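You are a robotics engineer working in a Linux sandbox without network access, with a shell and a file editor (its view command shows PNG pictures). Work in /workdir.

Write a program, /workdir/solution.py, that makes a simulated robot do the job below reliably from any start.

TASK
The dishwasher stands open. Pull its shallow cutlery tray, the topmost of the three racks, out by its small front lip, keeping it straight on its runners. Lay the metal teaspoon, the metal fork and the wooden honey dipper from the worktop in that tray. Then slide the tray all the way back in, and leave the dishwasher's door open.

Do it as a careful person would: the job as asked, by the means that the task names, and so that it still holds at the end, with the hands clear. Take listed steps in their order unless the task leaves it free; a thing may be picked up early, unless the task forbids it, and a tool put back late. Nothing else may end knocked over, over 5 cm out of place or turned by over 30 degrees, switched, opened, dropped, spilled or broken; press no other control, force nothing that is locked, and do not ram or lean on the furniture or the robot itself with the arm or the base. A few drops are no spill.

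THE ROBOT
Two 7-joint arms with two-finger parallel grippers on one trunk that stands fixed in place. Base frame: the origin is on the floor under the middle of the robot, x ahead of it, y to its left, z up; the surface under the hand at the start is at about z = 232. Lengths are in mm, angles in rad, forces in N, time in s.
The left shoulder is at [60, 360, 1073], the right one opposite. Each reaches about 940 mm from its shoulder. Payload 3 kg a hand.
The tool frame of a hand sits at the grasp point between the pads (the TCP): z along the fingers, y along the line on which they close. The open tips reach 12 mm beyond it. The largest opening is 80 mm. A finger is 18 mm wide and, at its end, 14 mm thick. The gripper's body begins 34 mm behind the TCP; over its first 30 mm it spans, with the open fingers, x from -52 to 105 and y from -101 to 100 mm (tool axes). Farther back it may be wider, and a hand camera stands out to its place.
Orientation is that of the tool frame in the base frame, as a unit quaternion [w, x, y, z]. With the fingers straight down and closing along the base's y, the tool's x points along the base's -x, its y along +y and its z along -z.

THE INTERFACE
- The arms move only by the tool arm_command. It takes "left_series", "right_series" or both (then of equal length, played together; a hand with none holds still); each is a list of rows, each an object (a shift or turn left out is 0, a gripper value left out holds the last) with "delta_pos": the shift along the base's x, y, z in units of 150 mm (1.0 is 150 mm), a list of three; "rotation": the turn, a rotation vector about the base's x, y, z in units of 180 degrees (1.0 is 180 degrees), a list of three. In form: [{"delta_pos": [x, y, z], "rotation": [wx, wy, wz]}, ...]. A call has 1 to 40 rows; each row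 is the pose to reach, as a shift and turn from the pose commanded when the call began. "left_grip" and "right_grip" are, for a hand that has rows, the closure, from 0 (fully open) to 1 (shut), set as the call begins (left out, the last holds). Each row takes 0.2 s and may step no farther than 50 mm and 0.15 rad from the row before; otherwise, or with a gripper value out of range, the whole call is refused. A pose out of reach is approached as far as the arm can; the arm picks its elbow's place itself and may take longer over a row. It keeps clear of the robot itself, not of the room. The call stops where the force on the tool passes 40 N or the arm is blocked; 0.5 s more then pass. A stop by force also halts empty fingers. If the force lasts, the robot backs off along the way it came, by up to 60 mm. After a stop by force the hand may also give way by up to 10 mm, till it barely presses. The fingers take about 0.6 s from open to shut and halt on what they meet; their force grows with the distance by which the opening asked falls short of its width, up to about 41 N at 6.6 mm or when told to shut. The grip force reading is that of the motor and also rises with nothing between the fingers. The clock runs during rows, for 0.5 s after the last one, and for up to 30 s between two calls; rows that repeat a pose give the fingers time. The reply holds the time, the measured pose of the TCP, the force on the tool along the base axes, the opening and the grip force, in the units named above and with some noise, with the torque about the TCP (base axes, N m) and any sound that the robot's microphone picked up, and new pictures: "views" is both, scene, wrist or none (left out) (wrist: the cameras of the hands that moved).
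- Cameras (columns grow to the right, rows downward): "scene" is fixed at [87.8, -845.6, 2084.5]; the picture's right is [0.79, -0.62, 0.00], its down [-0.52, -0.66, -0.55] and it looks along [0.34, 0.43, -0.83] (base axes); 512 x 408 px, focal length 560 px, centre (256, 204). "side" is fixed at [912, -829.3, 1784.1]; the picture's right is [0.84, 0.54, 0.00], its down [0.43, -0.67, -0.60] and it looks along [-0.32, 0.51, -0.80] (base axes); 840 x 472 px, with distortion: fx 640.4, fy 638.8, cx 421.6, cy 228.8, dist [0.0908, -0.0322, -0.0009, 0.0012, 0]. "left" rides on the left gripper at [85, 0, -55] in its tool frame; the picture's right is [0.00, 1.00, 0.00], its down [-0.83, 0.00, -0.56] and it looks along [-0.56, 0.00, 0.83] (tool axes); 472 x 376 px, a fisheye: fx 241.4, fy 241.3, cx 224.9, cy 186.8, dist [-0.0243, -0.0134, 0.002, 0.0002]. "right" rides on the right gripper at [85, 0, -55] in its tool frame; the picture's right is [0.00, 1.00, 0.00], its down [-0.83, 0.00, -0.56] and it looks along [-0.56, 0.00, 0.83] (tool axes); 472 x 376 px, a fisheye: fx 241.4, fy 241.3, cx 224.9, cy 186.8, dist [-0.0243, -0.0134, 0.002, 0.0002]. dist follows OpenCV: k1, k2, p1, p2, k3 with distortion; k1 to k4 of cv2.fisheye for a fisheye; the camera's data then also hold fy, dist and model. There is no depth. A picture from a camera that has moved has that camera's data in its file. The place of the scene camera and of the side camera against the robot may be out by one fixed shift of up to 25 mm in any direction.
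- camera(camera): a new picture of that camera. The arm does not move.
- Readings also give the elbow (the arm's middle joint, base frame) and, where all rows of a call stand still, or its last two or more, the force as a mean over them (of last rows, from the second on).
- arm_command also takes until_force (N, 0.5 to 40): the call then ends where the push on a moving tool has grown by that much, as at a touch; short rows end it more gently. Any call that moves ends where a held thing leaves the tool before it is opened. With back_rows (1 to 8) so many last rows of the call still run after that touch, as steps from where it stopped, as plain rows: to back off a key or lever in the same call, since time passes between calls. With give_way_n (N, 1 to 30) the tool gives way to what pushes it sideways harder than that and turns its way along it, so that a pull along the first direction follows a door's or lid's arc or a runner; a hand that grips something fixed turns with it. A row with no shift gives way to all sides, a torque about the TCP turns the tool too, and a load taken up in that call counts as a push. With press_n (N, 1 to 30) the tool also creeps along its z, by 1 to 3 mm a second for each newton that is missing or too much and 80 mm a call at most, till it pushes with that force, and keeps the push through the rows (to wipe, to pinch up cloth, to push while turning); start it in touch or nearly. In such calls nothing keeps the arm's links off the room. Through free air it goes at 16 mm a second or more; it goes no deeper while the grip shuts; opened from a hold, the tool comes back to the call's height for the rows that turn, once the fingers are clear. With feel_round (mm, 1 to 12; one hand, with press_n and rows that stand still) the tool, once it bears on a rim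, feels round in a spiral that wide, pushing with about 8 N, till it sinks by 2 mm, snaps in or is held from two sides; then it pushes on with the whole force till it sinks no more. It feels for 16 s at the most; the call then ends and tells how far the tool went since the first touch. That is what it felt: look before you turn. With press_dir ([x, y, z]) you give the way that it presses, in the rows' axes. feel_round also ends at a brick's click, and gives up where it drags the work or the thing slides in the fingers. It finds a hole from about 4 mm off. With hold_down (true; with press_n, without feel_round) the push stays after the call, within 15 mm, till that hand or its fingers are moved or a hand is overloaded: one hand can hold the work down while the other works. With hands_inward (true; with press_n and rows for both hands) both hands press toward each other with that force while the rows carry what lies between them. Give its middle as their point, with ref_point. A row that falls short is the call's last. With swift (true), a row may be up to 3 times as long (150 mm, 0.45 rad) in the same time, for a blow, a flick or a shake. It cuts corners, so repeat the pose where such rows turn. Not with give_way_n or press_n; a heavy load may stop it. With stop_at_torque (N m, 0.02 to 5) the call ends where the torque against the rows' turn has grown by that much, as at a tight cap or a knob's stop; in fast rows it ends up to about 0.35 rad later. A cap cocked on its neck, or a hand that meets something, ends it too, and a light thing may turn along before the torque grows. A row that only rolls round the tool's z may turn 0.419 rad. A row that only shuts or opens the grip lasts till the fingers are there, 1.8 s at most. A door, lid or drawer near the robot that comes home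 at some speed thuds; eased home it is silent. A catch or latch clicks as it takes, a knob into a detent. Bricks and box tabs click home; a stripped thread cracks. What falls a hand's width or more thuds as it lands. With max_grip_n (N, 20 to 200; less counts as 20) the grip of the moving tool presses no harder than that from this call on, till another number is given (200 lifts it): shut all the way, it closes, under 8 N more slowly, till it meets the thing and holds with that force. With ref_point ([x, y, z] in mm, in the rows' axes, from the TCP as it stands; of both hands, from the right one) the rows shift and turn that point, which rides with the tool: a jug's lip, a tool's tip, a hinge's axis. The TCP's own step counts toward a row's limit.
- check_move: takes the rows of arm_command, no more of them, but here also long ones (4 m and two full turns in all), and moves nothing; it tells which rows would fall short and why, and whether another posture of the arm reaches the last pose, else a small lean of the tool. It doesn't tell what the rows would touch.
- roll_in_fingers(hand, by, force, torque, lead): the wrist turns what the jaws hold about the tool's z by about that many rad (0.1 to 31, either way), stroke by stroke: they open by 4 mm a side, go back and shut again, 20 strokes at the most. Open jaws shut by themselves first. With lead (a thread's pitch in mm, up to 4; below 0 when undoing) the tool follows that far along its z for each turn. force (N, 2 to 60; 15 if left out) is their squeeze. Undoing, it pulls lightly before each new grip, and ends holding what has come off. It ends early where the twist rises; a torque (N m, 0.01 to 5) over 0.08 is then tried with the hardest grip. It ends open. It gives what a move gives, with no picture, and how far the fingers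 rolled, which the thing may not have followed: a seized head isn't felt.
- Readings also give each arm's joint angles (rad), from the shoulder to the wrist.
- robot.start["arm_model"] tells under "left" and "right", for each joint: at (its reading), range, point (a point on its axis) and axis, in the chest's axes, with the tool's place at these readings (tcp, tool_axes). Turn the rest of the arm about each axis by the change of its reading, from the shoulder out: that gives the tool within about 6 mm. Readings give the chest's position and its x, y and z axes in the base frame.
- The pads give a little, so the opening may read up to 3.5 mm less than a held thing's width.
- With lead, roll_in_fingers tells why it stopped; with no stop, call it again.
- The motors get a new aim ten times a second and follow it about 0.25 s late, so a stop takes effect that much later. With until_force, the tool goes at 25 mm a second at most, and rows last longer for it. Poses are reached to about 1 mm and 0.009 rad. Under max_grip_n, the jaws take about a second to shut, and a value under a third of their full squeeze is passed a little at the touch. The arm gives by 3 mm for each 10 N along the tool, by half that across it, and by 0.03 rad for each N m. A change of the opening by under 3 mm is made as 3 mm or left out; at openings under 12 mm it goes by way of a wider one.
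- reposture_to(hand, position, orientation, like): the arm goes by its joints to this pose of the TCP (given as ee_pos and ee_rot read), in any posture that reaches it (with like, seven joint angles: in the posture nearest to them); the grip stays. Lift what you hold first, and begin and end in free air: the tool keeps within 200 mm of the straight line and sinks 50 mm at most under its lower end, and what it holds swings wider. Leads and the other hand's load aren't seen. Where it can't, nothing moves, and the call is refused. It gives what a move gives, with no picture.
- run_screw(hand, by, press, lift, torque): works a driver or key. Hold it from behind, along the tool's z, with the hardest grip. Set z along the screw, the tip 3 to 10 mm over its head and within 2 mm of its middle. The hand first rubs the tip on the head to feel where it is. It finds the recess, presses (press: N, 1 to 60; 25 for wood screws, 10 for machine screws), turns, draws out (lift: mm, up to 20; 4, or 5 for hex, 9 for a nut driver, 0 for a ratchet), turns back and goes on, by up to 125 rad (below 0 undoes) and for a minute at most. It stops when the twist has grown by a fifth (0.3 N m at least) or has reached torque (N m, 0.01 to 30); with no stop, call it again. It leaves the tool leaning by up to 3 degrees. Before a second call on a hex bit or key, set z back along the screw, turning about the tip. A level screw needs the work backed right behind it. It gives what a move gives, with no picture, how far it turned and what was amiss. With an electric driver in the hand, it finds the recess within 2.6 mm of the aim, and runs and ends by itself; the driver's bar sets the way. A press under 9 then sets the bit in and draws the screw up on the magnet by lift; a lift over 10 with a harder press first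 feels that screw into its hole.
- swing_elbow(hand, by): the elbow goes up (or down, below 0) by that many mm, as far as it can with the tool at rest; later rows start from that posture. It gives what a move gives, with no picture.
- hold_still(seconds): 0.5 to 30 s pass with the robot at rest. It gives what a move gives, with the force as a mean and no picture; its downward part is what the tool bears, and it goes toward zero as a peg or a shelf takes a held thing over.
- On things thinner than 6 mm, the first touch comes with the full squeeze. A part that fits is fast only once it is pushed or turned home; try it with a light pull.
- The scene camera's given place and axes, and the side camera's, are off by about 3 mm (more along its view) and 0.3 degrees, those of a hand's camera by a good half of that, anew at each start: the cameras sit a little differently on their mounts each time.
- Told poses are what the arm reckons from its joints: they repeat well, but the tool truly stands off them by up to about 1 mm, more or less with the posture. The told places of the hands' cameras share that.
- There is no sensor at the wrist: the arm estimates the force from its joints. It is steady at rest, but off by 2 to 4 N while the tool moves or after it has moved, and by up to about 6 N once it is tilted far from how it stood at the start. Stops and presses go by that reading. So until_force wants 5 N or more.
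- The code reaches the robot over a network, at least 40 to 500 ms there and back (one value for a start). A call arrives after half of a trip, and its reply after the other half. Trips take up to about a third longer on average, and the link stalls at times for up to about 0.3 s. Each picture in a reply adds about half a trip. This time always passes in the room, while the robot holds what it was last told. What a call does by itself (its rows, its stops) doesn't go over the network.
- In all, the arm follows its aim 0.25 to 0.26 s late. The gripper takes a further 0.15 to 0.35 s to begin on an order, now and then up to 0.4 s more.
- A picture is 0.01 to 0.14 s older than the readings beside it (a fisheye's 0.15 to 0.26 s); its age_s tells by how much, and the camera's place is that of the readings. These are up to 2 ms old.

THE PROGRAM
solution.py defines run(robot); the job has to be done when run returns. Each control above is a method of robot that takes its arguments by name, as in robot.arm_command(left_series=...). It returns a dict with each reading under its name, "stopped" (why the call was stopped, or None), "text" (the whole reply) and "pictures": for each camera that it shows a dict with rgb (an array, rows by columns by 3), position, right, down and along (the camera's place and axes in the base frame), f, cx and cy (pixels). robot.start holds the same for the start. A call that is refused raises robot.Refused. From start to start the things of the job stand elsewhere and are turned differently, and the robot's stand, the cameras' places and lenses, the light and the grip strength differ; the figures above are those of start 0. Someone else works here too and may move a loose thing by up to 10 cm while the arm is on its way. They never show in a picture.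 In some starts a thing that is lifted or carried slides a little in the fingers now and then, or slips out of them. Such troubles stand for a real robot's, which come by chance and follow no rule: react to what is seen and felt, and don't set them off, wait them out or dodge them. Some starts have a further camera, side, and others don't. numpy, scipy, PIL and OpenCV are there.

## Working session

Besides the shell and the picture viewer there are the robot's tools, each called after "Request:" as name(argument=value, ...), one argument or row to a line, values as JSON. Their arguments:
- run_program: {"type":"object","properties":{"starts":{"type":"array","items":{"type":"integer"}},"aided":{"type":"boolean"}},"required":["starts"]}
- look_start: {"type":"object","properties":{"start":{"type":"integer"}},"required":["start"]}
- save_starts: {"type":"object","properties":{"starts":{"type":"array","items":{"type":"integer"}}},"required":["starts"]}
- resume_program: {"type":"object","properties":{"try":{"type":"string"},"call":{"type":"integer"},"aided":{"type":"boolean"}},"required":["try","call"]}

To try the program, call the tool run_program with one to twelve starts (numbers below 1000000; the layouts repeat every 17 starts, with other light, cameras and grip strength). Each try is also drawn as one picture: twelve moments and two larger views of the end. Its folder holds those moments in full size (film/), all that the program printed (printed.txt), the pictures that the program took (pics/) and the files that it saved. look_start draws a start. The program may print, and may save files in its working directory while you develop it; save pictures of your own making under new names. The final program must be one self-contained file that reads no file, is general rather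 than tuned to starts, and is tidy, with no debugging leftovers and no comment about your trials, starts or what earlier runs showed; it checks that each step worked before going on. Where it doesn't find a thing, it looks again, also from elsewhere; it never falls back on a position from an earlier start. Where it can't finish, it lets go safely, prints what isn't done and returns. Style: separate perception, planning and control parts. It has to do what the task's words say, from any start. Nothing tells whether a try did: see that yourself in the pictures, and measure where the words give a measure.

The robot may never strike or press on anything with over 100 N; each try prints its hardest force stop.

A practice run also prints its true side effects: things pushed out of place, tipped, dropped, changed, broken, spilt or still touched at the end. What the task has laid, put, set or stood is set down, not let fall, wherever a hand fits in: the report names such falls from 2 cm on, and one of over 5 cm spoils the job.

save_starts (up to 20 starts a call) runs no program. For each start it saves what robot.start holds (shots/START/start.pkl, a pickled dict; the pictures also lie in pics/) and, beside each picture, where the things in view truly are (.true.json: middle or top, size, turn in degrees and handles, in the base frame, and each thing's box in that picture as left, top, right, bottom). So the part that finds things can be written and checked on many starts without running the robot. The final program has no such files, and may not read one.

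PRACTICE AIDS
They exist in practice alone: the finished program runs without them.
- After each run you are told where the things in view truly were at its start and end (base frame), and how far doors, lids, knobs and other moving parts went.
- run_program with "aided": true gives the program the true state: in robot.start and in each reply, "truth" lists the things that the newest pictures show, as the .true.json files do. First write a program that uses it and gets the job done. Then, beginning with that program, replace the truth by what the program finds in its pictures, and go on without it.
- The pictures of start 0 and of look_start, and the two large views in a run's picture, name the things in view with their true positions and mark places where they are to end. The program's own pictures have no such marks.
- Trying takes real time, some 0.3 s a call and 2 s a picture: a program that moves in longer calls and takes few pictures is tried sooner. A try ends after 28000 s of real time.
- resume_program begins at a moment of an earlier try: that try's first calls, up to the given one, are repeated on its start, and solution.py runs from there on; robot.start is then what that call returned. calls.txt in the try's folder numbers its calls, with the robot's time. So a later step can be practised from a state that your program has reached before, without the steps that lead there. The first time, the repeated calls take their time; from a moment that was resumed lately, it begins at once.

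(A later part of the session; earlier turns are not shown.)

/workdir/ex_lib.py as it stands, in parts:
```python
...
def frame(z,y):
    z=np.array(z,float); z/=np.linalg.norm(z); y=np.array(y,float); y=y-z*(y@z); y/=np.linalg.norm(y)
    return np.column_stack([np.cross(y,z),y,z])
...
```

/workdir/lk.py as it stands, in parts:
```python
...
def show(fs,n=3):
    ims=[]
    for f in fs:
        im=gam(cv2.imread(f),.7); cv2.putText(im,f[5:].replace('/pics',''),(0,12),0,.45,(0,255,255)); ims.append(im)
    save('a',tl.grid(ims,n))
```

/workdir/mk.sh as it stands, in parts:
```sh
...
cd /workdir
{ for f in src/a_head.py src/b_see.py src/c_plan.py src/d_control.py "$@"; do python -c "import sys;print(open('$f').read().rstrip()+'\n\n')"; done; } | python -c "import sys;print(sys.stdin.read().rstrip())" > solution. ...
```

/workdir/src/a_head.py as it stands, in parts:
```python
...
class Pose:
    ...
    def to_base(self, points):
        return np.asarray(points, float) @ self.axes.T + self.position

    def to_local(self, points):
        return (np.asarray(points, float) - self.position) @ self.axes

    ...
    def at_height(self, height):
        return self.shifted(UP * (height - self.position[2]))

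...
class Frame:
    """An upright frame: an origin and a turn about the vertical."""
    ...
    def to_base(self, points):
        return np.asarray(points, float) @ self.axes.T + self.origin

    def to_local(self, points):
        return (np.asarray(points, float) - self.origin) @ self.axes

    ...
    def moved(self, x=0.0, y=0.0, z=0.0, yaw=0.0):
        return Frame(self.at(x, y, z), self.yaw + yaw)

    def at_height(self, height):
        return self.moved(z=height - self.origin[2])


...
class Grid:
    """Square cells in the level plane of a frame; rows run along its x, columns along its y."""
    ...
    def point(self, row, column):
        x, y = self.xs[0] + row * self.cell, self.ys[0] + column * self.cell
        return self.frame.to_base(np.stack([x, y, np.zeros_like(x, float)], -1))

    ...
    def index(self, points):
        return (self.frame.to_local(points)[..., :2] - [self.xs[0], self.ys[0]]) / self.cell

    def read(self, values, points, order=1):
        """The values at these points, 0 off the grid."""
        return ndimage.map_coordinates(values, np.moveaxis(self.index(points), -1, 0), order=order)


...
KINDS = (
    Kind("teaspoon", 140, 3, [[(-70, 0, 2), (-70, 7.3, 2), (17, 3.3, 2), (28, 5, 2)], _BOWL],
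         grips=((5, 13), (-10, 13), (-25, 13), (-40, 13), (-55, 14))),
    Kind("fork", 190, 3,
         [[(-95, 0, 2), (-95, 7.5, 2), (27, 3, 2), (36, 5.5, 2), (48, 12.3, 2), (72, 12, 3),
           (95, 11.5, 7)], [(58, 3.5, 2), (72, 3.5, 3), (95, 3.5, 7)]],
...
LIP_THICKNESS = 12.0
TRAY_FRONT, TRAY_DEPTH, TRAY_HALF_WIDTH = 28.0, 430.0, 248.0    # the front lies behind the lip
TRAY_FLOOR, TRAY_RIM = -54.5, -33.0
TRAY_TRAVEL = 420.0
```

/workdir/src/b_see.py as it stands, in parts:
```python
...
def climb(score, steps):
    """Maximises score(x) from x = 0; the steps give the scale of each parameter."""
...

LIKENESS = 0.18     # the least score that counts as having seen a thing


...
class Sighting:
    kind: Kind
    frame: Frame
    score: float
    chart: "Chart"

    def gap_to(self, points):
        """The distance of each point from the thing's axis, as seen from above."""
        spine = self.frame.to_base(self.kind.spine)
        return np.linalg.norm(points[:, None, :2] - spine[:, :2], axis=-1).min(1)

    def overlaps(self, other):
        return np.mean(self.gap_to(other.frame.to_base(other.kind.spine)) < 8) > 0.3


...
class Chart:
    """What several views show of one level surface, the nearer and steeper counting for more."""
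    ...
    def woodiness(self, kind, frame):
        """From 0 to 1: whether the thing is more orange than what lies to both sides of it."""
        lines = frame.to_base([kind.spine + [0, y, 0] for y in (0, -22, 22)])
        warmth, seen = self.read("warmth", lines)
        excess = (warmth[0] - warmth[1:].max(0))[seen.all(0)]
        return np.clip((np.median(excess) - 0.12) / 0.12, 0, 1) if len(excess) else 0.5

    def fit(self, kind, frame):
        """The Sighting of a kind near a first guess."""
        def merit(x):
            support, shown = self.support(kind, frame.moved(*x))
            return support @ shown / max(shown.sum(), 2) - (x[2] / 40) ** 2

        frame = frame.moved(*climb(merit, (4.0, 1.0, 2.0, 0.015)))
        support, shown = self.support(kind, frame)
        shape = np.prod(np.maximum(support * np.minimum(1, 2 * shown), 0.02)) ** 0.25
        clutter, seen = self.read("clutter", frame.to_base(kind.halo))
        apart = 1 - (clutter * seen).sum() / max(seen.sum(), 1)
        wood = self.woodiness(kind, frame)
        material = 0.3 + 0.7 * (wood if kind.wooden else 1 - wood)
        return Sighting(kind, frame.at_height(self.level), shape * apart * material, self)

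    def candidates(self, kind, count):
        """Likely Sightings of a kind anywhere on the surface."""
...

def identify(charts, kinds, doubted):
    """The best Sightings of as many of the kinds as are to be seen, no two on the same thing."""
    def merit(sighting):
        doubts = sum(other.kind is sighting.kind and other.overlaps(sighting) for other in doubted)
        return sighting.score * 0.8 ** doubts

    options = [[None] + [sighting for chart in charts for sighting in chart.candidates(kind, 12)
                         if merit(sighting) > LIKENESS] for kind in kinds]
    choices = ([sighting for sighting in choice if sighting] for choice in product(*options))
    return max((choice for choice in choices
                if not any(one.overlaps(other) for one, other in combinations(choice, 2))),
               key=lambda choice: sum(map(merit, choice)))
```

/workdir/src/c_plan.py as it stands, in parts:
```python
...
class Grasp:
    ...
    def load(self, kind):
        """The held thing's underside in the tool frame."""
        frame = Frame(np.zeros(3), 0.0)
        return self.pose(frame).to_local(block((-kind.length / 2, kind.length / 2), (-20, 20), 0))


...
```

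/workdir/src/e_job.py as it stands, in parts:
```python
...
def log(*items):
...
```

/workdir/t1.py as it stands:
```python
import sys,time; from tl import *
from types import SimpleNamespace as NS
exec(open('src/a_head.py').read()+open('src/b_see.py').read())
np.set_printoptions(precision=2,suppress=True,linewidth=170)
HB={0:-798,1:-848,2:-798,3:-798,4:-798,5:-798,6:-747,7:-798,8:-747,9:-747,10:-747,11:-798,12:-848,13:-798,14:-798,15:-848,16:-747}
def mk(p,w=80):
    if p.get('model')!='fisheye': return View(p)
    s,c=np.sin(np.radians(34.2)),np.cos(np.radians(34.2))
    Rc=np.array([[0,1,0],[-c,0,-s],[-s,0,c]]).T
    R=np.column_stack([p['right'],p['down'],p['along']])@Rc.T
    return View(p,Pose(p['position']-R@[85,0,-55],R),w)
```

```bash
cd /workdir && cat src/e_job.py; cat tb.py; cat lk.py
```

```text
class Tray:
    """Works the cutlery tray by its lip, a bar close under the ceiling of the tub."""
    PITCH = np.radians(20)      # the fingers point up at it, to keep the upper one low
    ENTRY_OPENING = 21.0
    FINGER_TOP = 25.6           # over the TCP, at that pitch and opening

    def __init__(self, arm, machine):
        self.arm, self.machine = arm, machine
        self.shut_pose = self.drawn_pose = None

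    @property
    def inward(self):
        return self.machine.axes[:, 0]

    def _porch(self, x):
        """Where the hand tips between pointing down and pointing at the lip."""
        return pointing_in(self.machine, (x, 0, 130), -0.8)

    def _holds_lip(self):
        return abs(self.arm.opening - LIP_THICKNESS) < 3

    def _drawn_by(self):
        return (self.shut_pose.position - self.arm.pose.position) @ self.inward

    def _sight(self):
        """Finds the edge of the opening from level with it and from below."""
        lip = pointing_in(self.machine, LIP, self.PITCH)
        for pose, way in ((pointing_in(self.machine, (-110, 0, 0), 0.0), UP),
                          (lip.advanced(-85), -self.inward)):
            for shift in (0, 15, -15):
                self.arm.go(pose.shifted(self.machine.axes[:, 1] * shift - self.inward * abs(shift)))
                machine = sight_opening(self.arm.look(), self.machine, way)
                if machine:
                    break
            else:
                raise Trouble("the edge of the dishwasher's opening was not seen")
            self.machine = machine

    def _take_lip(self):
        """Feels for the ceiling, slides in just under it and pinches the bar."""
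        arm = self.arm
        mouth = pointing_in(self.machine, LIP + [-23, 0, -14], self.PITCH)
        arm.set_opening(self.ENTRY_OPENING)
        if arm.follow(mouth, step=8, until_force=10) or not arm.feel(UP * 26):
            return False
        self.machine = self.machine.at_height(arm.pose.position[2] + self.FINGER_TOP - CEILING)
        for _ in range(3):
            arm.follow(arm.pose.shifted(UP * -2))
            depth = (arm.pose.position - mouth.position) @ self.inward
            arm.feel(self.inward * (32 - depth), force=8)
            if (arm.pose.position - mouth.position) @ self.inward > 17:
                break
        arm.follow(arm.pose.shifted(self.inward * -2.5 + UP), opening=0)
        arm.set_opening(0)
        return self._holds_lip()

    def _let_go_inside(self):
        self.arm.set_opening(self.ENTRY_OPENING - 2)
        self.arm.go(self.arm.pose.advanced(-85))

    def draw(self):
        arm = self.arm
        arm.go(self._porch(-200))
        for _ in range(3):
            self._sight()
            if self._take_lip():
                break
            self._let_go_inside()
        else:
            raise Trouble("the tray's lip could not be gripped")
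        self.shut_pose = arm.pose
        for _ in range(3):
            arm.follow(arm.pose.shifted(self.inward * (self._drawn_by() - TRAY_TRAVEL + 20)),
                       step=22, give_way_n=5)
            if not self._holds_lip() or self._drawn_by() > TRAY_TRAVEL - 30:
                break
        if not self._holds_lip() or self._drawn_by() < TRAY_TRAVEL - 30:
            raise Trouble("the tray did not come out")
        arm.feel(self.inward * -30, force=12)
        self.drawn_pose = arm.pose
        arm.set_opening(40)
        arm.go(arm.pose.advanced(-45), *self._way_round()[::-1])

    def _way_round(self):
        """From over the drawn tray to before its lip."""
        x = self.machine.to_local(self.drawn_pose.position)[0]
        before = self.drawn_pose.advanced(-45)
        return [hand_down(self.machine.at(x + 130, 40, 220), self.machine.yaw - np.pi / 2),
                self._porch(x), before.shifted(UP * 80)]

    def shut(self):
        arm = self.arm
        over, *way = self._way_round()
        arm.travel(over, over.position[2], opening=40)
        arm.go(*way, self.drawn_pose.advanced(-45))
        for depth in (0, 10, 20):
            arm.follow(self.drawn_pose.shifted(self.inward * depth), opening=40, until_force=10)
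            arm.set_opening(0)
            if self._holds_lip():
                break
        else:
            raise Trouble("the tray's lip could not be gripped again")
        arm.follow(self.shut_pose.shifted(self.inward * -25), step=20)
        for force in (12, 25):
            if self._drawn_by() < 30:
                arm.feel(self.inward * (self._drawn_by() + 8), force)
            if self._drawn_by() < 1.5:
                break
        home = self._holds_lip() and self._drawn_by() < 5
        self._let_go_inside()
        arm.go(self._porch(-200))
        if not home:
            raise Trouble("the tray did not go all the way in")


class Astray(Trouble):
    """A thing is not where it was taken to be."""


def sight_again(arm, sighting):
    """Looks from where the hand is whether a thing still lies about where it did."""
    reach = sighting.kind.length / 2 + 60
    chart = Chart([arm.look()], Grid(sighting.frame, (-reach, reach), (-70, 70), 1.0))
    again = chart.fit(sighting.kind, sighting.frame)
    log('again', again, truth(arm, sighting.kind))
    return again


def pick_up(arm, sighting, grasp):
    """Comes down on a thing from hovering over it, looking twice, and pinches it."""
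    for height in (15.0, 0.0):
        sighting = sight_again(arm, sighting)
        if sighting.score < LIKENESS:
            raise Astray(f"the {sighting.kind.name} is not under the hand")
        pose = grasp.pose(sighting.frame)
        if arm.distance_to(pose.at_height(arm.pose.position[2])) > 1.5:
            arm.follow(pose.at_height(arm.pose.position[2]))
        touched = arm.feel(UP * (pose.position[2] + (height or -12) - arm.pose.position[2]))
        log('down', touched, arm.pose.position[2] - pose.position[2])
        if touched != (height == 0) or arm.pose.position[2] > pose.position[2] + height + 8:
            raise Trouble(f"the fingers did not come down beside the {sighting.kind.name}")
    arm.set_opening(0)
    log('width', arm.opening)
    if not holds(arm):
        raise Astray(f"the fingers missed the {sighting.kind.name}")


def holds(arm):
    return 2.5 < arm.opening < 30


def set_down(arm, pose, grasp):
    """Lowers what the hand holds until the fingertips touch, lets go and rises."""
    stopped = arm.follow(pose.shifted(UP * 14), step=15)
    touched = not stopped and arm.feel(UP * -26)
    log('set', stopped, touched, arm.pose.position[2] - pose.position[2], arm.opening)
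    if not holds(arm):
        raise Astray("a thing slipped out of the fingers")
    if not touched:
        raise Trouble("the hand found nothing to set the thing on")
    arm.set_opening(grasp.opening - 4)
    arm.go(pose.shifted(UP * HOVER), step=20)


# ======================================================================================= job

class Job:
    PASSING_COST = 3.5      # in the units of best_grasp
    ATTEMPTS = 16

    def __init__(self, robot):
        self.robot = robot
        self.left, self.right = Arm(robot, "left"), Arm(robot, "right")
        self.tray = self.terrain = None
        self.sightings, self.laid, self.doubted = {}, {}, []
        self.failures = {kind: [] for kind in KINDS}

    @property
    def pending(self):
        return [kind for kind in KINDS if kind not in self.laid]

    def travel(self, arm, goal, **options):
        arm.travel(goal, (self.terrain.level if self.terrain else WORKTOP_HEIGHT) + 140, **options)

    def park_left(self):
        rest = hand_down(self.left.reach.shoulder + [360, 60, 70], 0.0)
        if self.left.distance_to(rest) > 10:
            self.travel(self.left, rest)

    def find_dishwasher(self):
        hands = {arm.side: arm.pose for arm in (self.left, self.right)}
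        views = [View(picture, hands.get(name))
                 for name, picture in self.robot.start["pictures"].items()]
        for guess in spot_dishwasher(views)[:6]:
            pose = hand_down(guess.at(-90, 40, 280), guess.yaw)
            if not self.right.reach.allows(pose):
                continue
            self.travel(self.right, pose)
            view = self.right.look()
            for machine in spot_dishwasher([view])[:1]:
                if np.linalg.norm(machine.origin - guess.origin) < 130:
                    self.tray = Tray(self.right, align_dishwasher(view, machine))
                    return
        raise Trouble("the dishwasher was not found")

    def look_round(self, arm, places, height=220):
        views = []
        for x, y in places:
            pose = hand_down(self.tray.machine.at_height(WORKTOP_HEIGHT).at(x, y, height),
                             self.tray.machine.yaw)
            if arm.reach.allows(pose):
                self.travel(arm, pose, opening=0)
                views.append(arm.look())
        return views

    def worktop_chart(self, views, level):
        return Chart(views, Grid(self.tray.machine.at_height(level), (150, 800), (0, 800), 1.0))

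    def survey(self):
        machine = self.tray.machine
        places = [(330 + 80 * (k % 2), y) for k, y in enumerate(range(620, 150, -50))]
        views = self.look_round(self.left, places)
        clouds = worktop_clouds(views, machine)
        level = worktop_level(clouds)
        if level is None:
            raise Trouble("the worktop was not seen")
        chart = self.worktop_chart(views, level)
        self.terrain = Terrain(machine, level, worktop_edge(chart), clouds)
        log('survey', len(views), level, self.terrain.edge)
        self.sightings = {s.kind: s for s in identify([chart], self.pending, self.doubted)}
        for s in self.sightings.values():
            log('seen', s)

    def next_move(self):
        """The (arm, Sighting, Grasp) that is easiest now."""
        moves = []
        for sighting in self.sightings.values():
            others = [other for other in self.sightings.values() if other is not sighting]
            for arm, extra in ((self.right, 0), (self.left, self.PASSING_COST)):
                cost, grasp = best_grasp(arm.reach, self.terrain, sighting, others,
                                         self.failures[sighting.kind])
                moves.append((cost + extra, arm, sighting, grasp))
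        cost, *move = min(moves, key=lambda move: move[0])
        log('move', cost, move[0].side, move[1].kind.name, move[2])
        if np.isinf(cost):
            raise Trouble("what is left lies out of reach")
        return move

    def places_for(self, arm, sighting):
        if arm is self.right:
            self.park_left()
            return [tray_place(self.tray.machine, self.laid.values())]
        views = self.look_round(arm, [(self.terrain.edge + 100, 480)])
        chart = self.worktop_chart(views, self.terrain.level)
        return passing_places(self.right.reach, self.terrain, chart, sighting)

    def transfer(self, arm, sighting, grasp):
        """Takes a thing to the tray with the right hand, or toward it with the left."""
        kind, pose = sighting.kind, grasp.pose(sighting.frame)
        places = (best_turn(arm.reach, grasp, pose, place) for place in self.places_for(arm, sighting))
        place = next(filter(None, places), None)
        if place is None:
            raise Trouble(f"there is no room to lay the {kind.name}")
        self.travel(arm, pose.shifted(UP * HOVER), opening=grasp.opening)
        pick_up(arm, sighting, grasp)
        del self.sightings[kind]
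        goal = grasp.pose(place)
        stopped = arm.follow(*carry_path(arm.reach, self.terrain, arm.pose, goal, grasp.load(kind)),
                             step=32)
        log('carried', stopped, arm.opening)
        if not holds(arm):
            raise Astray(f"the {kind.name} slipped out of the fingers")
        set_down(arm, goal, grasp)
        seen = sight_again(arm, replace(sighting, frame=place))
        if arm is self.right:
            self.laid[kind] = seen
            self.travel(arm, arm.pose.at_height(self.terrain.level + 140))
        else:
            self.sightings[kind] = seen

    def load_tray(self):
        self.survey()
        for _ in range(self.ATTEMPTS):
            if not self.pending:
                return
            if len(self.sightings) < len(self.pending):
                self.survey()
            arm, sighting, grasp = self.next_move()
            try:
                self.transfer(arm, sighting, grasp)
            except Trouble as trouble:
                log('TROUBLE', trouble)
                arm.look(); log('truth', truth(arm, sighting.kind), 'hand', arm.pose.position.round())
                self.failures[sighting.kind].append(grasp)
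                self.sightings.pop(sighting.kind, None)
                arm.follow(arm.pose.shifted(UP * HOVER), opening=grasp.opening)
                if arm is self.right:
                    self.travel(arm, self.terrain.lookout(-150, 100, 140))
        raise Trouble("too many attempts")


def run(robot):
    job = Job(robot)
    log.robot = robot
    job.find_dishwasher()
    job.tray.draw()
    job.load_tray()
    job.park_left()
    job.tray.shut()


def log(*items):
    def text(item):
        if isinstance(item, Sighting):
            o = item.frame.origin
            return f"{item.kind.name} {o[0]:.0f},{o[1]:.0f},{o[2]:.0f} {np.degrees(wrap(item.frame.yaw)):.0f} s{item.score:.2f}"
        if isinstance(item, Grasp):
            return f"u{item.x} f{item.flip:.0f} l{np.degrees(item.lean):.0f}"
        if isinstance(item, (float, np.floating)):
            return f"{item:.1f}"
        return str(item)[:110]
    line = " ".join(map(text, items))
    open("log.txt", "a").write(line + "\n")
    if items[0] == 'TROUBLE':
        print(line)


def truth(arm, kind):
    return [(t['centre'], t['yaw'], t['tilt']) for t in arm.reply.get('truth', []) if kind.name in t['name']]
import sys,time; from tl import *
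import tl
from types import SimpleNamespace as NS
exec(''.join(open(f'src/{n}.py').read() for n in ('a_head','b_see','c_plan')))
exec(open('t1.py').read().split('b_see.py\').read())')[1])
NAMES={'teaspoon':'teaspoon','fork':'table fork','honey dipper':'honey dipper'}
def truth(s): 
    T={}
    for f in glob.glob(f'shots/{s%17}/pics/*.true.json'):
        for t in json.load(open(f))['things']: T[t['name']]=t
    return T
RUNS={int(d.split('start')[1]):d for d in sorted(glob.glob('runs/01[01]_start*'))}
def pics(s,h): return [load(f) for f in sorted(glob.glob(f'{RUNS[s]}/pics/*_{h}.png'))[1:]]
from tb import *
def near(run,h,xy,zmax=1100,r=130):
    out=[]
    for f in sorted(glob.glob(f'runs/{run}/pics/*_{h}.png')):
        c=json.load(open(f.replace('.png','.json'))); p=np.array(c['position'])
        if np.linalg.norm(p[:2]-xy)<r and p[2]<zmax: out.append(f)
    return out
def show(fs,n=3):
    ims=[]
    for f in fs:
        im=gam(cv2.imread(f),.7); cv2.putText(im,f[5:].replace('/pics',''),(0,12),0,.45,(0,255,255)); ims.append(im)
    save('a',tl.grid(ims,n))
```

```bash
cd /workdir && cat runs/015_start36/log.txt | cut -c1-150; ls runs/015_start36 runs/015_start36/pics | tr '\n' ' '; cat tl.py | head -50; cat t1.py | head -20; cat runs/015_start36/pics/$(ls runs/015_start36/pics | grep right.json | tail -1)
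```

```text
survey 6 895.3 247.0
seen teaspoon 738,54,895 27 s0.36
seen fork 606,125,895 138 s0.42
seen honey dipper 772,259,895 -48 s0.28
move 1.3 right teaspoon u5 f0 l-8
again teaspoon 735,55,895 27 s0.47 [([735.0, 55.0, 901.0], 27.0, 0)]
down False 14.3
again teaspoon 737,56,895 27 s0.38 [([735.0, 55.0, 901.0], 27.0, 0)]
down True 0.8
width 13.0
carried None 13.0
set None True -0.4 13.0
again teaspoon 619,-471,735 -46 s0.27 [([620.0, -472.0, 739.0], -45.0, 0)]
move 2.9 right fork u0 f0 l0
again fork 608,120,895 135 s0.04 [([578.0, 171.0, 901.0], 138.0, 0)]
TROUBLE the fork is not under the hand
truth [([578.0, 171.0, 901.0], 138.0, 0)] hand [607. 124. 968.]
survey 6 895.1 247.0
seen fork 579,170,895 138 s0.43
seen honey dipper 772,259,895 -48 s0.27
move 0.5 right fork u0 f3 l0
again fork 577,172,895 138 s0.54 [([578.0, 171.0, 901.0], 138.0, 0)]
down False 14.6
again fork 577,172,895 138 s0.58 [([578.0, 171.0, 901.0], 138.0, 0)]
down True 1.0
width 13.0
carried None 13.0
set None True -0.2 13.0
again fork 567,-526,735 135 s0.33 [([568.0, -527.0, 739.0], 135.0, 0)]
move 8.3 left honey dipper u-20 f0 l-15
again honey dipper 778,255,895 -51 s0.03 [([770.0, 261.0, 909.0], -50.0, 0)]
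TROUBLE the honey dipper is not under the hand
truth [([770.0, 261.0, 909.0], -50.0, 0)] hand [757. 276. 969.]
survey 6 895.3 247.0
seen honey dipper 772,259,895 -47 s0.29
move 8.5 left honey dipper u-35 f0 l-8
again honey dipper 775,258,895 -51 s0.03 [([770.0, 261.0, 909.0], -50.0, 0)]
TROUBLE the honey dipper is not under the hand
truth [([770.0, 261.0, 909.0], -50.0, 0)] hand [747. 286. 968.]
survey 6 895.6 247.0
seen honey dipper 772,259,896 -47 s0.27
move 9.2 left honey dipper u-52 f0 l-8
again honey dipper 777,256,896 -50 s0.03 [([770.0, 261.0, 909.0], -50.0, 0)]
TROUBLE the honey dipper is not under the hand
truth [([770.0, 261.0, 909.0], -50.0, 0)] hand [736. 298. 968.]
survey 6 895.4 247.0
seen honey dipper 772,259,895 -48 s0.27
move 7.5 left honey dipper u-20 f0 l-8
again honey dipper 771,264,895 -51 s0.04 [([770.0, 261.0, 909.0], -50.0, 0)]
TROUBLE the honey dipper is not under the hand
truth [([770.0, 261.0, 909.0], -50.0, 0)] hand [757. 275. 969.]
survey 6 895.2 246.0
seen honey dipper 772,259,895 -48 s0.26
move 9.0 left honey dipper u-20 f0 l-8
again honey dipper 771,254,895 -50 s0.28 [([770.0, 261.0, 909.0], -50.0, 0)]
down False 15.5
again honey dipper 772,253,895 -50 s0.25 [([770.0, 261.0, 909.0], -50.0, 0)]
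down True 2.2
width 7.0
carried None 7.0
set None True 1.7 7.0
again honey dipper 689,81,895 -48 s0.05 [([680.0, 87.0, 909.0], -46.0, 0)]
move 3.7 right honey dipper u10 f3 l0
again honey dipper 686,83,895 -46 s0.29 [([680.0, 87.0, 909.0], -46.0, 0)]
down False 14.6
again honey dipper 685,84,895 -45 s0.31 [([680.0, 87.0, 909.0], -46.0, 0)]
down True 1.0
width 6.0
carried None 6.0
set None True 0.0 6.0
again honey dipper 515,-579,735 -45 s0.15 [([509.0, -575.0, 747.0], -45.0, 0)]
runs/015_start36: calls.txt film film.png log.txt pics printed.txt solution.py  runs/015_start36/pics: 000_left.json 000_left.png 000_right.json 000_right.png 000_scene.json 000_scene.png 000_side.json 000_side.png 002_right.json 002_right.png 006_right.json 006_right.png 008_right.json 008_right.png 027_left.json 027_left.png 029_left.json 029_left.png 031_left.json 031_left.png 034_left.json 034_left.png 036_left.json 036_left.png 039_left.json 039_left.png 043_right.json 043_right.png 048_right.json 048_right.png 060_right.json 060_right.png 065_right.json 065_right.png 066_right.json 066_right.png 071_left.json 071_left.png 073_left.json 073_left.png 076_left.json 076_left.png 078_left.json 078_left.png 080_left.json 080_left.png 083_left.json 083_left.png 087_right.json 087_right.png 091_right.json 091_right.png 102_right.json 102_right.png 105_left.json 105_left.png 108_left.json 108_left.png 109_left.json 109_left.png 112_left.json 112_left.png 114_left.json 114_left.png 117_left.json 117_left.png 119_left.json 119_left.png 121_left.json 121_left.png 123_left.json 123_left.png 126_left.json 126_left.png 128_left.json 128_left.png 129_left.json 129_left.png 133_left.json 133_left.png 135_left.json 135_left.png 137_left.json 137_left.png 139_left.json 139_left.png 141_left.json 141_left.png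 144_left.json 144_left.png 146_left.json 146_left.png 149_left.json 149_left.png 150_left.json 150_left.png 153_left.json 153_left.png 155_left.json 155_left.png 157_left.json 157_left.png 160_left.json 160_left.png 162_left.json 162_left.png 164_left.json 164_left.png 166_left.json 166_left.png 169_left.json 169_left.png 170_left.json 170_left.png 173_left.json 173_left.png 175_left.json 175_left.png 177_left.json 177_left.png 179_left.json 179_left.png 182_left.json 182_left.png 184_left.json 184_left.png 186_left.json 186_left.png 189_left.json 189_left.png 192_left.json 192_left.png 201_left.json 201_left.png 205_right.json 205_right.png 209_right.json 209_right.png 219_right.json 219_right.png import pickle, numpy as np, cv2, json, glob, os
A=np.array([1,1,0.])/2**.5; B=np.array([-1,1,0.])/2**.5; Z=np.array([0,0,1.])
def K(a,b,z): return a*A+b*B+z*Z
def toK(p): p=np.asarray(p,float); return np.array([p@A,p@B,p@Z]).T
def load(path):
    d=json.load(open(path.replace('.png','.json')))
    for k in ('position','right','down','along'): d[k]=np.array(d[k],float)
    d['rgb']=cv2.imread(path)[:,:,::-1].copy()
    return d
def shot(s): return pickle.load(open(f'/workdir/shots/{s}/start.pkl','rb'))
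def project(c,P):
    d=np.asarray(P,float)-c['position']
    x,y,z=d@c['right'],d@c['down'],d@c['along']
    m=c.get('model')
    if m=='fisheye':
        r=np.hypot(x,y)+1e-9; t=np.arctan2(r,z); k=c['dist']; t2=t*t
        td=t*(1+t2*(k[0]+t2*(k[1]+t2*(k[2]+t2*k[3]))))
        x,y=x/r*td,y/r*td
        x=np.where(t>1.35,1e3,x)
    else:
        zz=np.maximum(z,1e-3); x,y=x/zz,y/zz
        if m=='radial':
            k1,k2,p1,p2,k3=c['dist']; r2=np.minimum(x*x+y*y,1.5); g=1+r2*(k1+r2*(k2+r2*k3))
            x,y=x*g+2*p1*x*y+p2*(r2+2*x*x), y*g+p1*(r2+2*y*y)+2*p2*x*y
    return np.stack([c['cx']+c['f']*x,c['cy']+c.get('fy',c['f'])*y],-1)
def ray(c,uv):
    uv=np.asarray(uv,float)
    x=(uv[...,0]-c['cx'])/c['f']; y=(uv[...,1]-c['cy'])/c.get('fy',c['f']); m=c.get('model')
    if m=='fisheye':
        td=np.hypot(x,y)+1e-9; t=td.copy(); k=c['dist']
        for _ in range(20):
            t2=t*t; t=td/(1+t2*(k[0]+t2*(k[1]+t2*(k[2]+t2*k[3]))))
        x,y,z=x/td*np.sin(t),y/td*np.sin(t),np.cos(t)
    else:
        if m=='radial':
            k1,k2,p1,p2,k3=c['dist']; x0,y0=x,y
            for _ in range(20):
                r2=x*x+y*y; g=1+r2*(k1+r2*(k2+r2*k3))
                x,y=(x0-2*p1*x*y-p2*(r2+2*x*x))/g,(y0-p1*(r2+2*y*y)-2*p2*x*y)/g
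        z=np.ones_like(x)
    d=x[...,None]*c['right']+y[...,None]*c['down']+z[...,None]*c['along']
    return d/np.linalg.norm(d,axis=-1,keepdims=True)
def warp(c,o,ex,ey,w,h):
    X,Y=np.meshgrid(np.arange(w),np.arange(h))
    uv=project(c,o+X[...,None]*ex+Y[...,None]*ey).astype('f4')
    return cv2.remap(c['rgb'],uv[...,0],uv[...,1],cv2.INTER_CUBIC)
def gam(i,g=0.6): return (255*(i/255.)**g).astype('u1')
def top(c,z,a0,a1,b0,b1,res=1.,grid=100,g=0.7):
    """rows: a decreasing, columns: b decreasing"""
    w,h=int((b1-b0)/res),int((a1-a0)/res)
import sys,time; from tl import *
from types import SimpleNamespace as NS
exec(open('src/a_head.py').read()+open('src/b_see.py').read())
np.set_printoptions(precision=2,suppress=True,linewidth=170)
HB={0:-798,1:-848,2:-798,3:-798,4:-798,5:-798,6:-747,7:-798,8:-747,9:-747,10:-747,11:-798,12:-848,13:-798,14:-798,15:-848,16:-747}
def mk(p,w=80):
    if p.get('model')!='fisheye': return View(p)
    s,c=np.sin(np.radians(34.2)),np.cos(np.radians(34.2))
    Rc=np.array([[0,1,0],[-c,0,-s],[-s,0,c]]).T
    R=np.column_stack([p['right'],p['down'],p['along']])@Rc.T
    return View(p,Pose(p['position']-R@[85,0,-55],R),w)
{"position": [581.1, -645.4, 860.6], "right": [-0.7081, -0.7061, 0.0057], "down": [-0.5816, 0.5878, 0.5624], "along": [-0.4004, 0.3948, -0.8269], "f": 241.4, "cx": 224.9, "cy": 186.8, "fy": 241.3, "dist": [-0.0243, -0.0134, 0.002, 0.0002], "model": "fisheye", "age_s": 0.198}
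```

```bash
cd /workdir && python -c "
from lk import *
show(['runs/015_start36/pics/%s_right.png'%k for k in ('060','102','219')]+['runs/015_start36/film/'+sorted(os.listdir('runs/015_start36/film'))[9]][:0])
"; ls runs/015_start36/film; tail -8 runs/015_start35/log.txt | cut -c1-150; tail -3 runs/015_start35/calls.txt | cut -c1-200
```

```text
00_0s.png
01_21s.png
02_45s.png
03_70s.png
04_93s.png
05_118s.png
06_155s.png
07_187s.png
08_238s.png
09_283s.png
10_355s.png
11_408s.png
down True -0.7
width 12.8
carried stopped in row 20 (right hand): the held thing left the tool; the commanded pose is now the measured one 0.0
TROUBLE the fork slipped out of the fingers
truth [([703.0, -264.0, 797.0], 135.0, 0)] hand [ 690. -294.  852.]
survey 5 896.3 246.0
seen fork 1156,51,896 -141 s0.22
move inf right fork None
97 225.4 s arm_command
98 227.1 s arm_command
99 227.9 s arm_command
```

View /workdir/view/a.jpg

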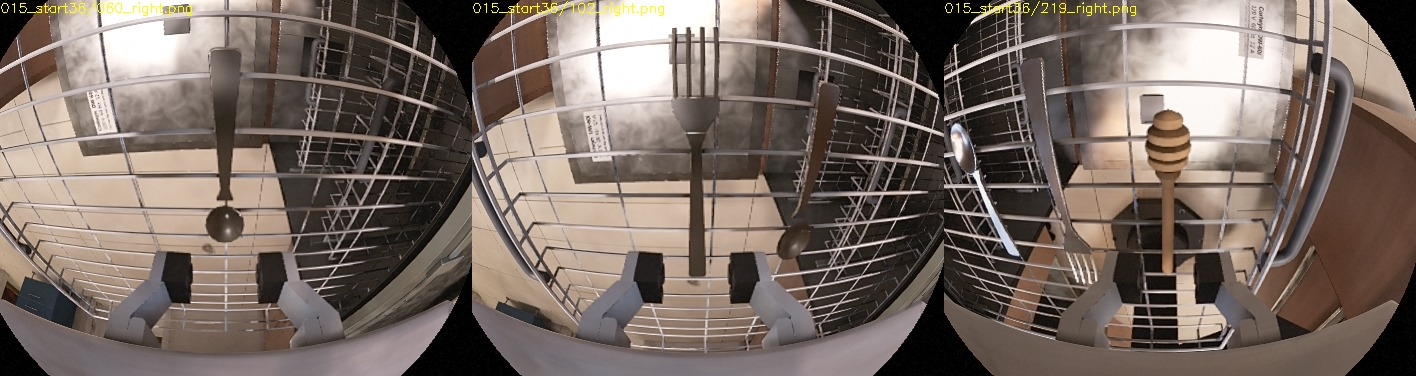

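```bash
cd /workdir && cp -r src src_v1 && python - <<'EOF'
import re
def sub(path, old, new):
    s=open(path).read(); assert s.count(old)==1,(path,old,s.count(old)); open(path,'w').write(s.replace(old,new))
A,B,C,D='src/a_head.py','src/b_see.py','src/c_plan.py','src/d_control.py'
sub(A,'''    def read(self, values, points, order=1):''','''    def around(self, point, radius):
        """The part of the grid within a square round this point."""
        x, y, _ = self.frame.to_local(point)
        return replace(self, xs=tuple(np.clip([x - radius, x + radius], *self.xs)),
                       ys=tuple(np.clip([y - radius, y + radius], *self.ys)))

    def read(self, values, points, order=1):''')
sub(A,'''TRAY_FRONT, TRAY_DEPTH, TRAY_HALF_WIDTH = 28.0, 430.0, 248.0    # the front lies behind the lip
TRAY_FLOOR, TRAY_RIM = -54.5, -33.0
''','''TRAY_HALF_WIDTH = 248.0
TRAY_FLOOR, TRAY_RIM = -54.5, -33.0
''')
sub(B,'''LIKENESS = 0.18     # the least score that counts as having seen a thing
''','''LIKELY, SURE = 0.18, 0.26   # scores from which a thing may be, and is, taken for its kind
PRESENT = 0.15              # the presence from which a known thing counts as lying in its place
''')
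sub(B,'''    score: float
    chart: "Chart"
''','''    score: float        # how like its kind it is as a whole
    presence: float     # how well both flanks are borne out, as far as they are in view
    chart: "Chart"
''')
sub(B,'''        shape = np.prod(np.maximum(support * np.minimum(1, 2 * shown), 0.02)) ** 0.25
''','''        shape = np.prod(np.maximum(support * np.minimum(1, 2 * shown), 0.02)) ** 0.25
        flanks = ((support * shown).reshape(2, 2) * [[0.7], [0.3]]).sum(0)
        flanks /= np.maximum((shown.reshape(2, 2) * [[0.7], [0.3]]).sum(0), 0.3)
''')
sub(B,'''        return Sighting(kind, frame.at_height(self.level), shape * apart * material, self)
''','''        return Sighting(kind, frame.at_height(self.level), shape * apart * material,
                        flanks.min() * material, self)
''')
s=open(B).read(); i=s.index('def identify(')
open(B,'w').write(s[:i]+'''def identify(charts, kinds, ruled_out):
    """The best Sightings of as many of the kinds as are to be seen, no two on the same thing."""
    options = [[None] + [sighting for chart in charts for sighting in chart.candidates(kind, 12)
                         if sighting.score > LIKELY and not any(map(sighting.overlaps, ruled_out))]
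               for kind in kinds]
    choices = ([sighting for sighting in choice if sighting] for choice in product(*options))
    return max((choice for choice in choices
                if not any(one.overlaps(other) for one, other in combinations(choice, 2))),
               key=lambda choice: sum(sighting.score for sighting in choice))
''')
EOF
cat > t10.py <<'EOF'
from tb import *
import re
rows=[]
for run in sorted(glob.glob('runs/015_start*')):
    L=[l for l in open(run+'/log.txt') if l.startswith('again')]
    P=[]
    for f in sorted(glob.glob(run+'/pics/*.png'))[4:]:
        if 'side' in f or 'scene' in f: continue
        P.append(f)
    P=[f for f in P if int(os.path.basename(f)[:3])>20]
    k=0
    for l in L:
        m=re.match(r'again (.*) (-?\d+),(-?\d+),(-?\d+) (-?\d+) s([\d.]+) (.*)',l); name=m[1]; o=np.array([float(m[i]) for i in (2,3,4)]); yaw=np.radians(float(m[5])); T=eval(m[7])
        kind=[K_ for K_ in KINDS if K_.name==name][0]
        while k<len(P):
            p=load(P[k]); k+=1
            s_,c_=np.sin(np.radians(34.2)),np.cos(np.radians(34.2)); R=np.column_stack([p['right'],p['down'],p['along']])@np.array([[0,1,0],[-c_,0,-s_],[-s_,0,c_]])
            tcp=p['position']-R@[85,0,-55]
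            if np.linalg.norm(tcp[:2]-o[:2])<100 and tcp[2]-o[2]<90: break
        else: break
        v=mk(p,33); fr=Frame(o,yaw)
        ok=bool(T) and np.linalg.norm(np.array(T[0][0][:2])-o[:2])<15
        def f(fr):
            ch=Chart([v],Grid(fr,(-160,160),(-70,70),1.)); return ch.fit(kind,fr)
        r=f(fr); neg=[f(fr.moved(x,y,0,a)) for x,y,a in ((0,45,0),(0,-40,0),(20,25,0),(0,0,.8))]
        rows.append((name,o[2]<800,ok,r.score,r.presence,max(n.presence for n in neg),P[k-1][9:],round(tcp[2]-o[2])))
for name in [K_.name for K_ in KINDS]:
    for tray in (False,True):
        R=[r for r in rows if r[0]==name and r[1]==tray and r[2]]
        print(name,'tray' if tray else 'top','score',np.sort([r[3] for r in R])[:5],'pres',np.sort([r[4] for r in R])[:6],'neg',np.sort([r[5] for r in R])[::-1][:5],len(R))
print([(r[0],round(r[3],2),round(r[4],2),r[6]) for r in rows if not r[2]])
EOF
python t10.py
```

```text
teaspoon top score [0.19 0.19 0.28 0.3  0.31] pres [0.21 0.27 0.36 0.44 0.44 0.45] neg [0.24 0.17 0.17 0.17 0.14] 20
teaspoon tray score [0.1  0.14 0.27 0.27 0.28] pres [0.37 0.37 0.45 0.49 0.54 0.57] neg [0.22 0.05 0.05 0.02 0.01] 6
fork top score [0.07 0.36 0.37 0.39 0.4 ] pres [0.1  0.38 0.42 0.43 0.43 0.46] neg [0.14 0.12 0.1  0.1  0.1 ] 25
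fork tray score [0.08 0.1  0.11 0.16 0.24] pres [0.28 0.3  0.3  0.4  0.41 0.62] neg [0.11 0.08 0.06 0.05 0.04] 7
honey dipper top score [0.03 0.04 0.04 0.04 0.05] pres [0.1  0.1  0.1  0.11 0.11 0.21] neg [0.16 0.07 0.07 0.06 0.06] 32
honey dipper tray score [0.13 0.14 0.14 0.18 0.18] pres [0.41 0.43 0.44 0.45 0.48 0.5 ] neg [0.02 0.02 0.02 0.01 0.01] 8
[('fork', np.float64(0.04), np.float64(0.04), 'start36/pics/065_right.png'), ('teaspoon', np.float64(0.02), np.float64(-0.01), 'start37/pics/061_right.png'), ('fork', np.float64(0.02), np.float64(-0.0), 'start37/pics/089_right.png'), ('teaspoon', np.float64(0.02), np.float64(0.04), 'start41/pics/089_right.png'), ('teaspoon', np.float64(0.06), np.float64(0.1), 'start41/pics/112_left.png'), ('teaspoon', np.float64(0.05), np.float64(0.1), 'start41/pics/113_left.png'), ('teaspoon', np.float64(0.04), np.float64(0.08), 'start41/pics/133_left.png'), ('teaspoon', np.float64(0.04), np.float64(0.08), 'start41/pics/134_left.png')]
```

```bash
cd /workdir && sed -i 's/^        rows.append/        if ok and r.presence<.36:\n            su,sh=r.chart.support(kind,r.frame); ln=r.frame.to_base([kind.spine+[0,y,0] for y in (0,-22,22)]); w,sn=r.chart.read("warmth",ln); print(name[:5],P[k-1][9:],round(tcp[2]-o[2]),"%.2f %.2f"%(r.score,r.presence),su,sh,"wood %.2f"%r.chart.woodiness(kind,r.frame),np.median(w[:,sn.all(0)],1))\n        rows.append/' t10.py && python t10.py | head -n -7
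```

```text
honey start35/pics/069_right.png 28 0.25 0.32 [0.38 0.28 0.28 0.35] [1. 1. 1. 1.] wood 1.00 [0.72 0.36 0.02]
honey start36/pics/108_left.png 74 0.04 0.11 [0.7  0.5  0.07 0.02] [1. 1. 1. 1.] wood 0.00 [0.22 0.29 0.37]
honey start36/pics/109_left.png 74 0.05 0.11 [0.72 0.54 0.07 0.01] [1. 1. 1. 1.] wood 0.00 [0.2  0.29 0.37]
honey start36/pics/128_left.png 72 0.03 0.10 [0.71 0.48 0.1  0.01] [1. 1. 1. 1.] wood 0.00 [0.21 0.27 0.34]
honey start36/pics/129_left.png 73 0.04 0.10 [0.71 0.47 0.08 0.05] [1. 1. 1. 1.] wood 0.00 [0.12 0.27 0.35]
honey start36/pics/201_left.png 73 0.04 0.10 [0.75 0.46 0.11 0.02] [1. 1. 1. 1.] wood 0.00 [0.1  0.26 0.22]
honey start36/pics/209_right.png 27 0.29 0.34 [0.39 0.43 0.17 0.24] [1. 1. 1. 1.] wood 1.00 [0.7  0.38 0.27]
fork start37/pics/114_left.png 26 0.07 0.10 [ 0.07  0.13  0.21 -0.07] [0.72 0.79 0.65 0.3 ] wood 0.00 [0.16 0.21 0.03]
honey start37/pics/166_right.png 72 0.21 0.21 [0.62 0.13 0.27 0.37] [1. 1. 1. 1.] wood 1.00 [0.4  0.08 0.06]
honey start37/pics/169_right.png 27 0.29 0.29 [0.3  0.37 0.26 0.43] [1. 1. 1. 1.] wood 1.00 [0.65 0.27 0.01]
teasp start38/pics/068_left.png 74 0.19 0.21 [0.81 0.8  0.65 0.53] [1. 1. 1. 1.] wood 1.00 [0.56 0.23 0.28]
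teasp start38/pics/082_left.png 73 0.19 0.27 [0.79 0.81 0.59 0.37] [1. 1. 1. 1.] wood 0.78 [0.49 0.26 0.24]
honey start39/pics/065_right.png 73 0.26 0.31 [0.56 0.22 0.23 0.31] [1. 1. 1. 1.] wood 1.00 [0.47 0.2  0.03]
honey start39/pics/069_right.png 28 0.22 0.27 [0.3  0.21 0.24 0.32] [1. 1. 1. 1.] wood 1.00 [ 0.63  0.21 -0.11]
fork start39/pics/102_right.png 74 0.10 0.28 [0.42 0.27 0.22 0.3 ] [1. 1. 1. 1.] wood 0.00 [0.21 0.12 0.12]
honey start40/pics/131_right.png 26 0.31 0.28 [0.25 0.51 0.34 0.3 ] [1. 1. 1. 1.] wood 1.00 [0.68 0.35 0.25]
fork start41/pics/085_right.png 74 0.11 0.30 [0.49 0.35 0.31 0.15] [1. 1. 1. 1.] wood 0.00 [0.2  0.15 0.22]
fork start42/pics/104_right.png 73 0.08 0.30 [0.26 0.26 0.26 0.36] [1. 1. 1. 1.] wood 0.00 [0.12 0.06 0.12]
```

```bash
cd /workdir && python -c "
from lk import *
show(['runs/015_start%s.png'%k for k in ('36/pics/108_left','37/pics/114_left','37/pics/166_right')])
"; grep -n -A7 "left fork" runs/015_start37/log.txt | cut -c1-120
```

```text
14:move 4.1 left fork u0 f0 l0
15-again fork 703,193,894 -133 s0.40 [([706.0, 194.0, 901.0], -133.0, 0)]
16-down False 14.9
17-again fork 706,196,894 -133 s0.37 [([706.0, 194.0, 901.0], -133.0, 0)]
18-down True 3.6
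19-width 13.0
20-carried None 13.0
21-set None True 3.6 13.0
--
30:move 3.8 left fork u0 f0 l0
31-again fork 753,108,894 -40 s0.63 [([751.0, 112.0, 901.0], -40.0, 0)]
32-down False 14.6
33-again fork 754,107,894 -40 s0.52 [([751.0, 112.0, 901.0], -40.0, 0)]
34-down True 3.4
35-width 13.0
36-carried None 13.0
37-set None True 3.2 13.0
```

View /workdir/view/a.jpg

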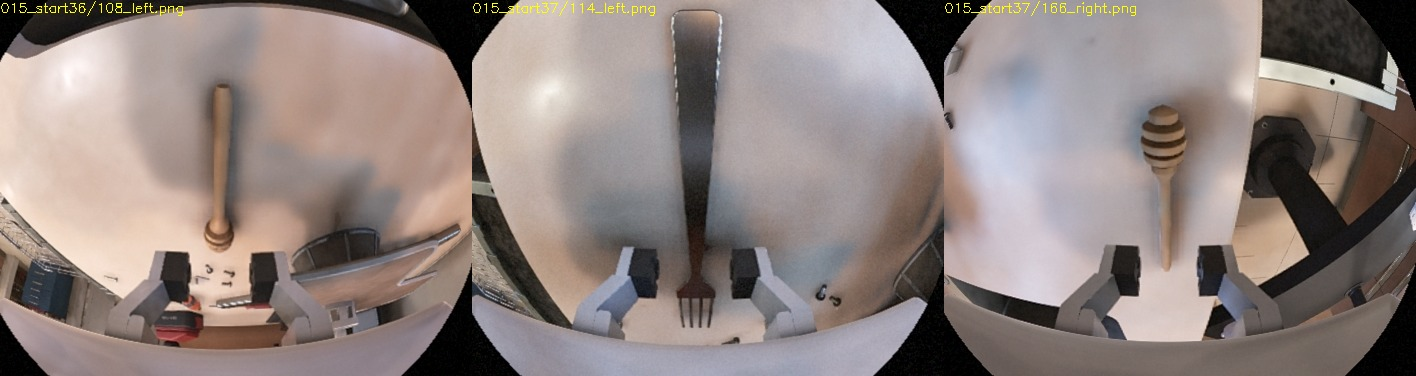

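```bash
cd /workdir && cat > ed.py <<'EOF'
def sub(path, old, new):
    s=open(path).read(); assert s.count(old)==1,(path,old,s.count(old)); open(path,'w').write(s.replace(old,new))
def between(path, a, b, new):
    s=open(path).read(); i=s.index(a); j=s.index(b,i) if b else len(s); open(path,'w').write(s[:i]+new+s[j:])
A,B,C,D,E='src/a_head.py','src/b_see.py','src/c_plan.py','src/d_control.py','src/e_job.py'
EOF
python - <<'EOF'
from ed import *
between(B,'    def fit(self, kind, frame):','    def candidates(','''    def agreement(self, kind, frame):
        support, shown = self.support(kind, frame)
        return support @ shown / max(shown.sum(), 2)

    def fit(self, kind, frame):
        """The Sighting of a kind that lies within a few mm of a guess."""
        frame = frame.moved(*climb(lambda x: self.agreement(kind, frame.moved(*x)) - (x[2] / 40) ** 2,
                                   (4.0, 1.0, 2.0, 0.015)))
        support, shown = self.support(kind, frame)
        shape = np.prod(np.maximum(support * np.minimum(1, 2 * shown), 0.02)) ** 0.25
        clutter, seen = self.read("clutter", frame.to_base(kind.halo))
        apart = 1 - (clutter * seen).sum() / max(seen.sum(), 1)
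        wood = self.woodiness(kind, frame)
        material = 0.3 + 0.7 * (wood if kind.wooden else 1 - wood)
        weights = shown.reshape(2, 2) * [[0.7], [0.3]]
        flanks = (support.reshape(2, 2) * weights).sum(0) / np.maximum(weights.sum(0), 0.3)
        return Sighting(kind, frame.at_height(self.level), shape * apart * material, flanks.min(), self)

    def refit(self, kind, frame):
        """Like fit, for a guess that may be a finger's width off."""
        guesses = [frame.moved(y=y, yaw=yaw) for y in np.arange(-9, 10, 1.5)
                   for yaw in np.arange(-0.06, 0.07, 0.02)]
        return self.fit(kind, max(guesses, key=lambda guess: self.agreement(kind, guess)))

''')
EOF
sed -i 's/ch.fit(kind,fr)/ch.refit(kind,fr)/; s/r.presence<.36/r.presence<.28/' t10.py; time python t10.py
```

```text
honey start36/pics/128_left.png 72 0.24 0.28 [0.32 0.74 0.16 0.28] [1. 1. 1. 1.] wood 1.00 [0.59 0.24 0.2 ]
fork start37/pics/114_left.png 26 0.11 0.16 [0.14 0.17 0.26 0.06] [0.77 0.79 0.7  0.27] wood 0.00 [0.11 0.19 0.02]
honey start39/pics/069_right.png 28 0.21 0.26 [0.4  0.22 0.33 0.33] [1. 1. 1. 1.] wood 1.00 [ 0.64  0.21 -0.11]
teaspoon top score [0.19 0.19 0.28 0.3  0.31] pres [0.36 0.44 0.44 0.44 0.45 0.46] neg [0.25 0.19 0.18 0.17 0.15] 20
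teaspoon tray score [0.1  0.17 0.27 0.27 0.28] pres [0.37 0.42 0.45 0.49 0.54 0.57] neg [0.21 0.17 0.09 0.09 0.08] 6
fork top score [0.11 0.36 0.37 0.39 0.4 ] pres [0.16 0.38 0.42 0.43 0.43 0.46] neg [0.3  0.14 0.13 0.13 0.11] 25
fork tray score [0.08 0.1  0.1  0.16 0.24] pres [0.28 0.3  0.31 0.4  0.41 0.62] neg [0.12 0.1  0.06 0.05 0.04] 7
honey dipper top score [0.21 0.24 0.25 0.25 0.25] pres [0.26 0.28 0.29 0.29 0.31 0.32] neg [0.3  0.26 0.2  0.19 0.19] 32
honey dipper tray score [0.13 0.14 0.14 0.18 0.18] pres [0.41 0.43 0.44 0.45 0.48 0.5 ] neg [0.09 0.07 0.06 0.05 0.05] 8
[('fork', np.float64(0.09), np.float64(0.03), 'start36/pics/065_right.png'), ('teaspoon', np.float64(0.02), np.float64(0.01), 'start37/pics/061_right.png'), ('fork', np.float64(0.02), np.float64(0.0), 'start37/pics/089_right.png'), ('teaspoon', np.float64(0.03), np.float64(0.06), 'start41/pics/089_right.png'), ('teaspoon', np.float64(0.05), np.float64(0.1), 'start41/pics/112_left.png'), ('teaspoon', np.float64(0.04), np.float64(0.04), 'start41/pics/113_left.png'), ('teaspoon', np.float64(0.05), np.float64(0.06), 'start41/pics/133_left.png'), ('teaspoon', np.float64(0.04), np.float64(0.09), 'start41/pics/134_left.png')]
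real	0m12.988s
user	0m13.103s
sys	0m0.064s
```

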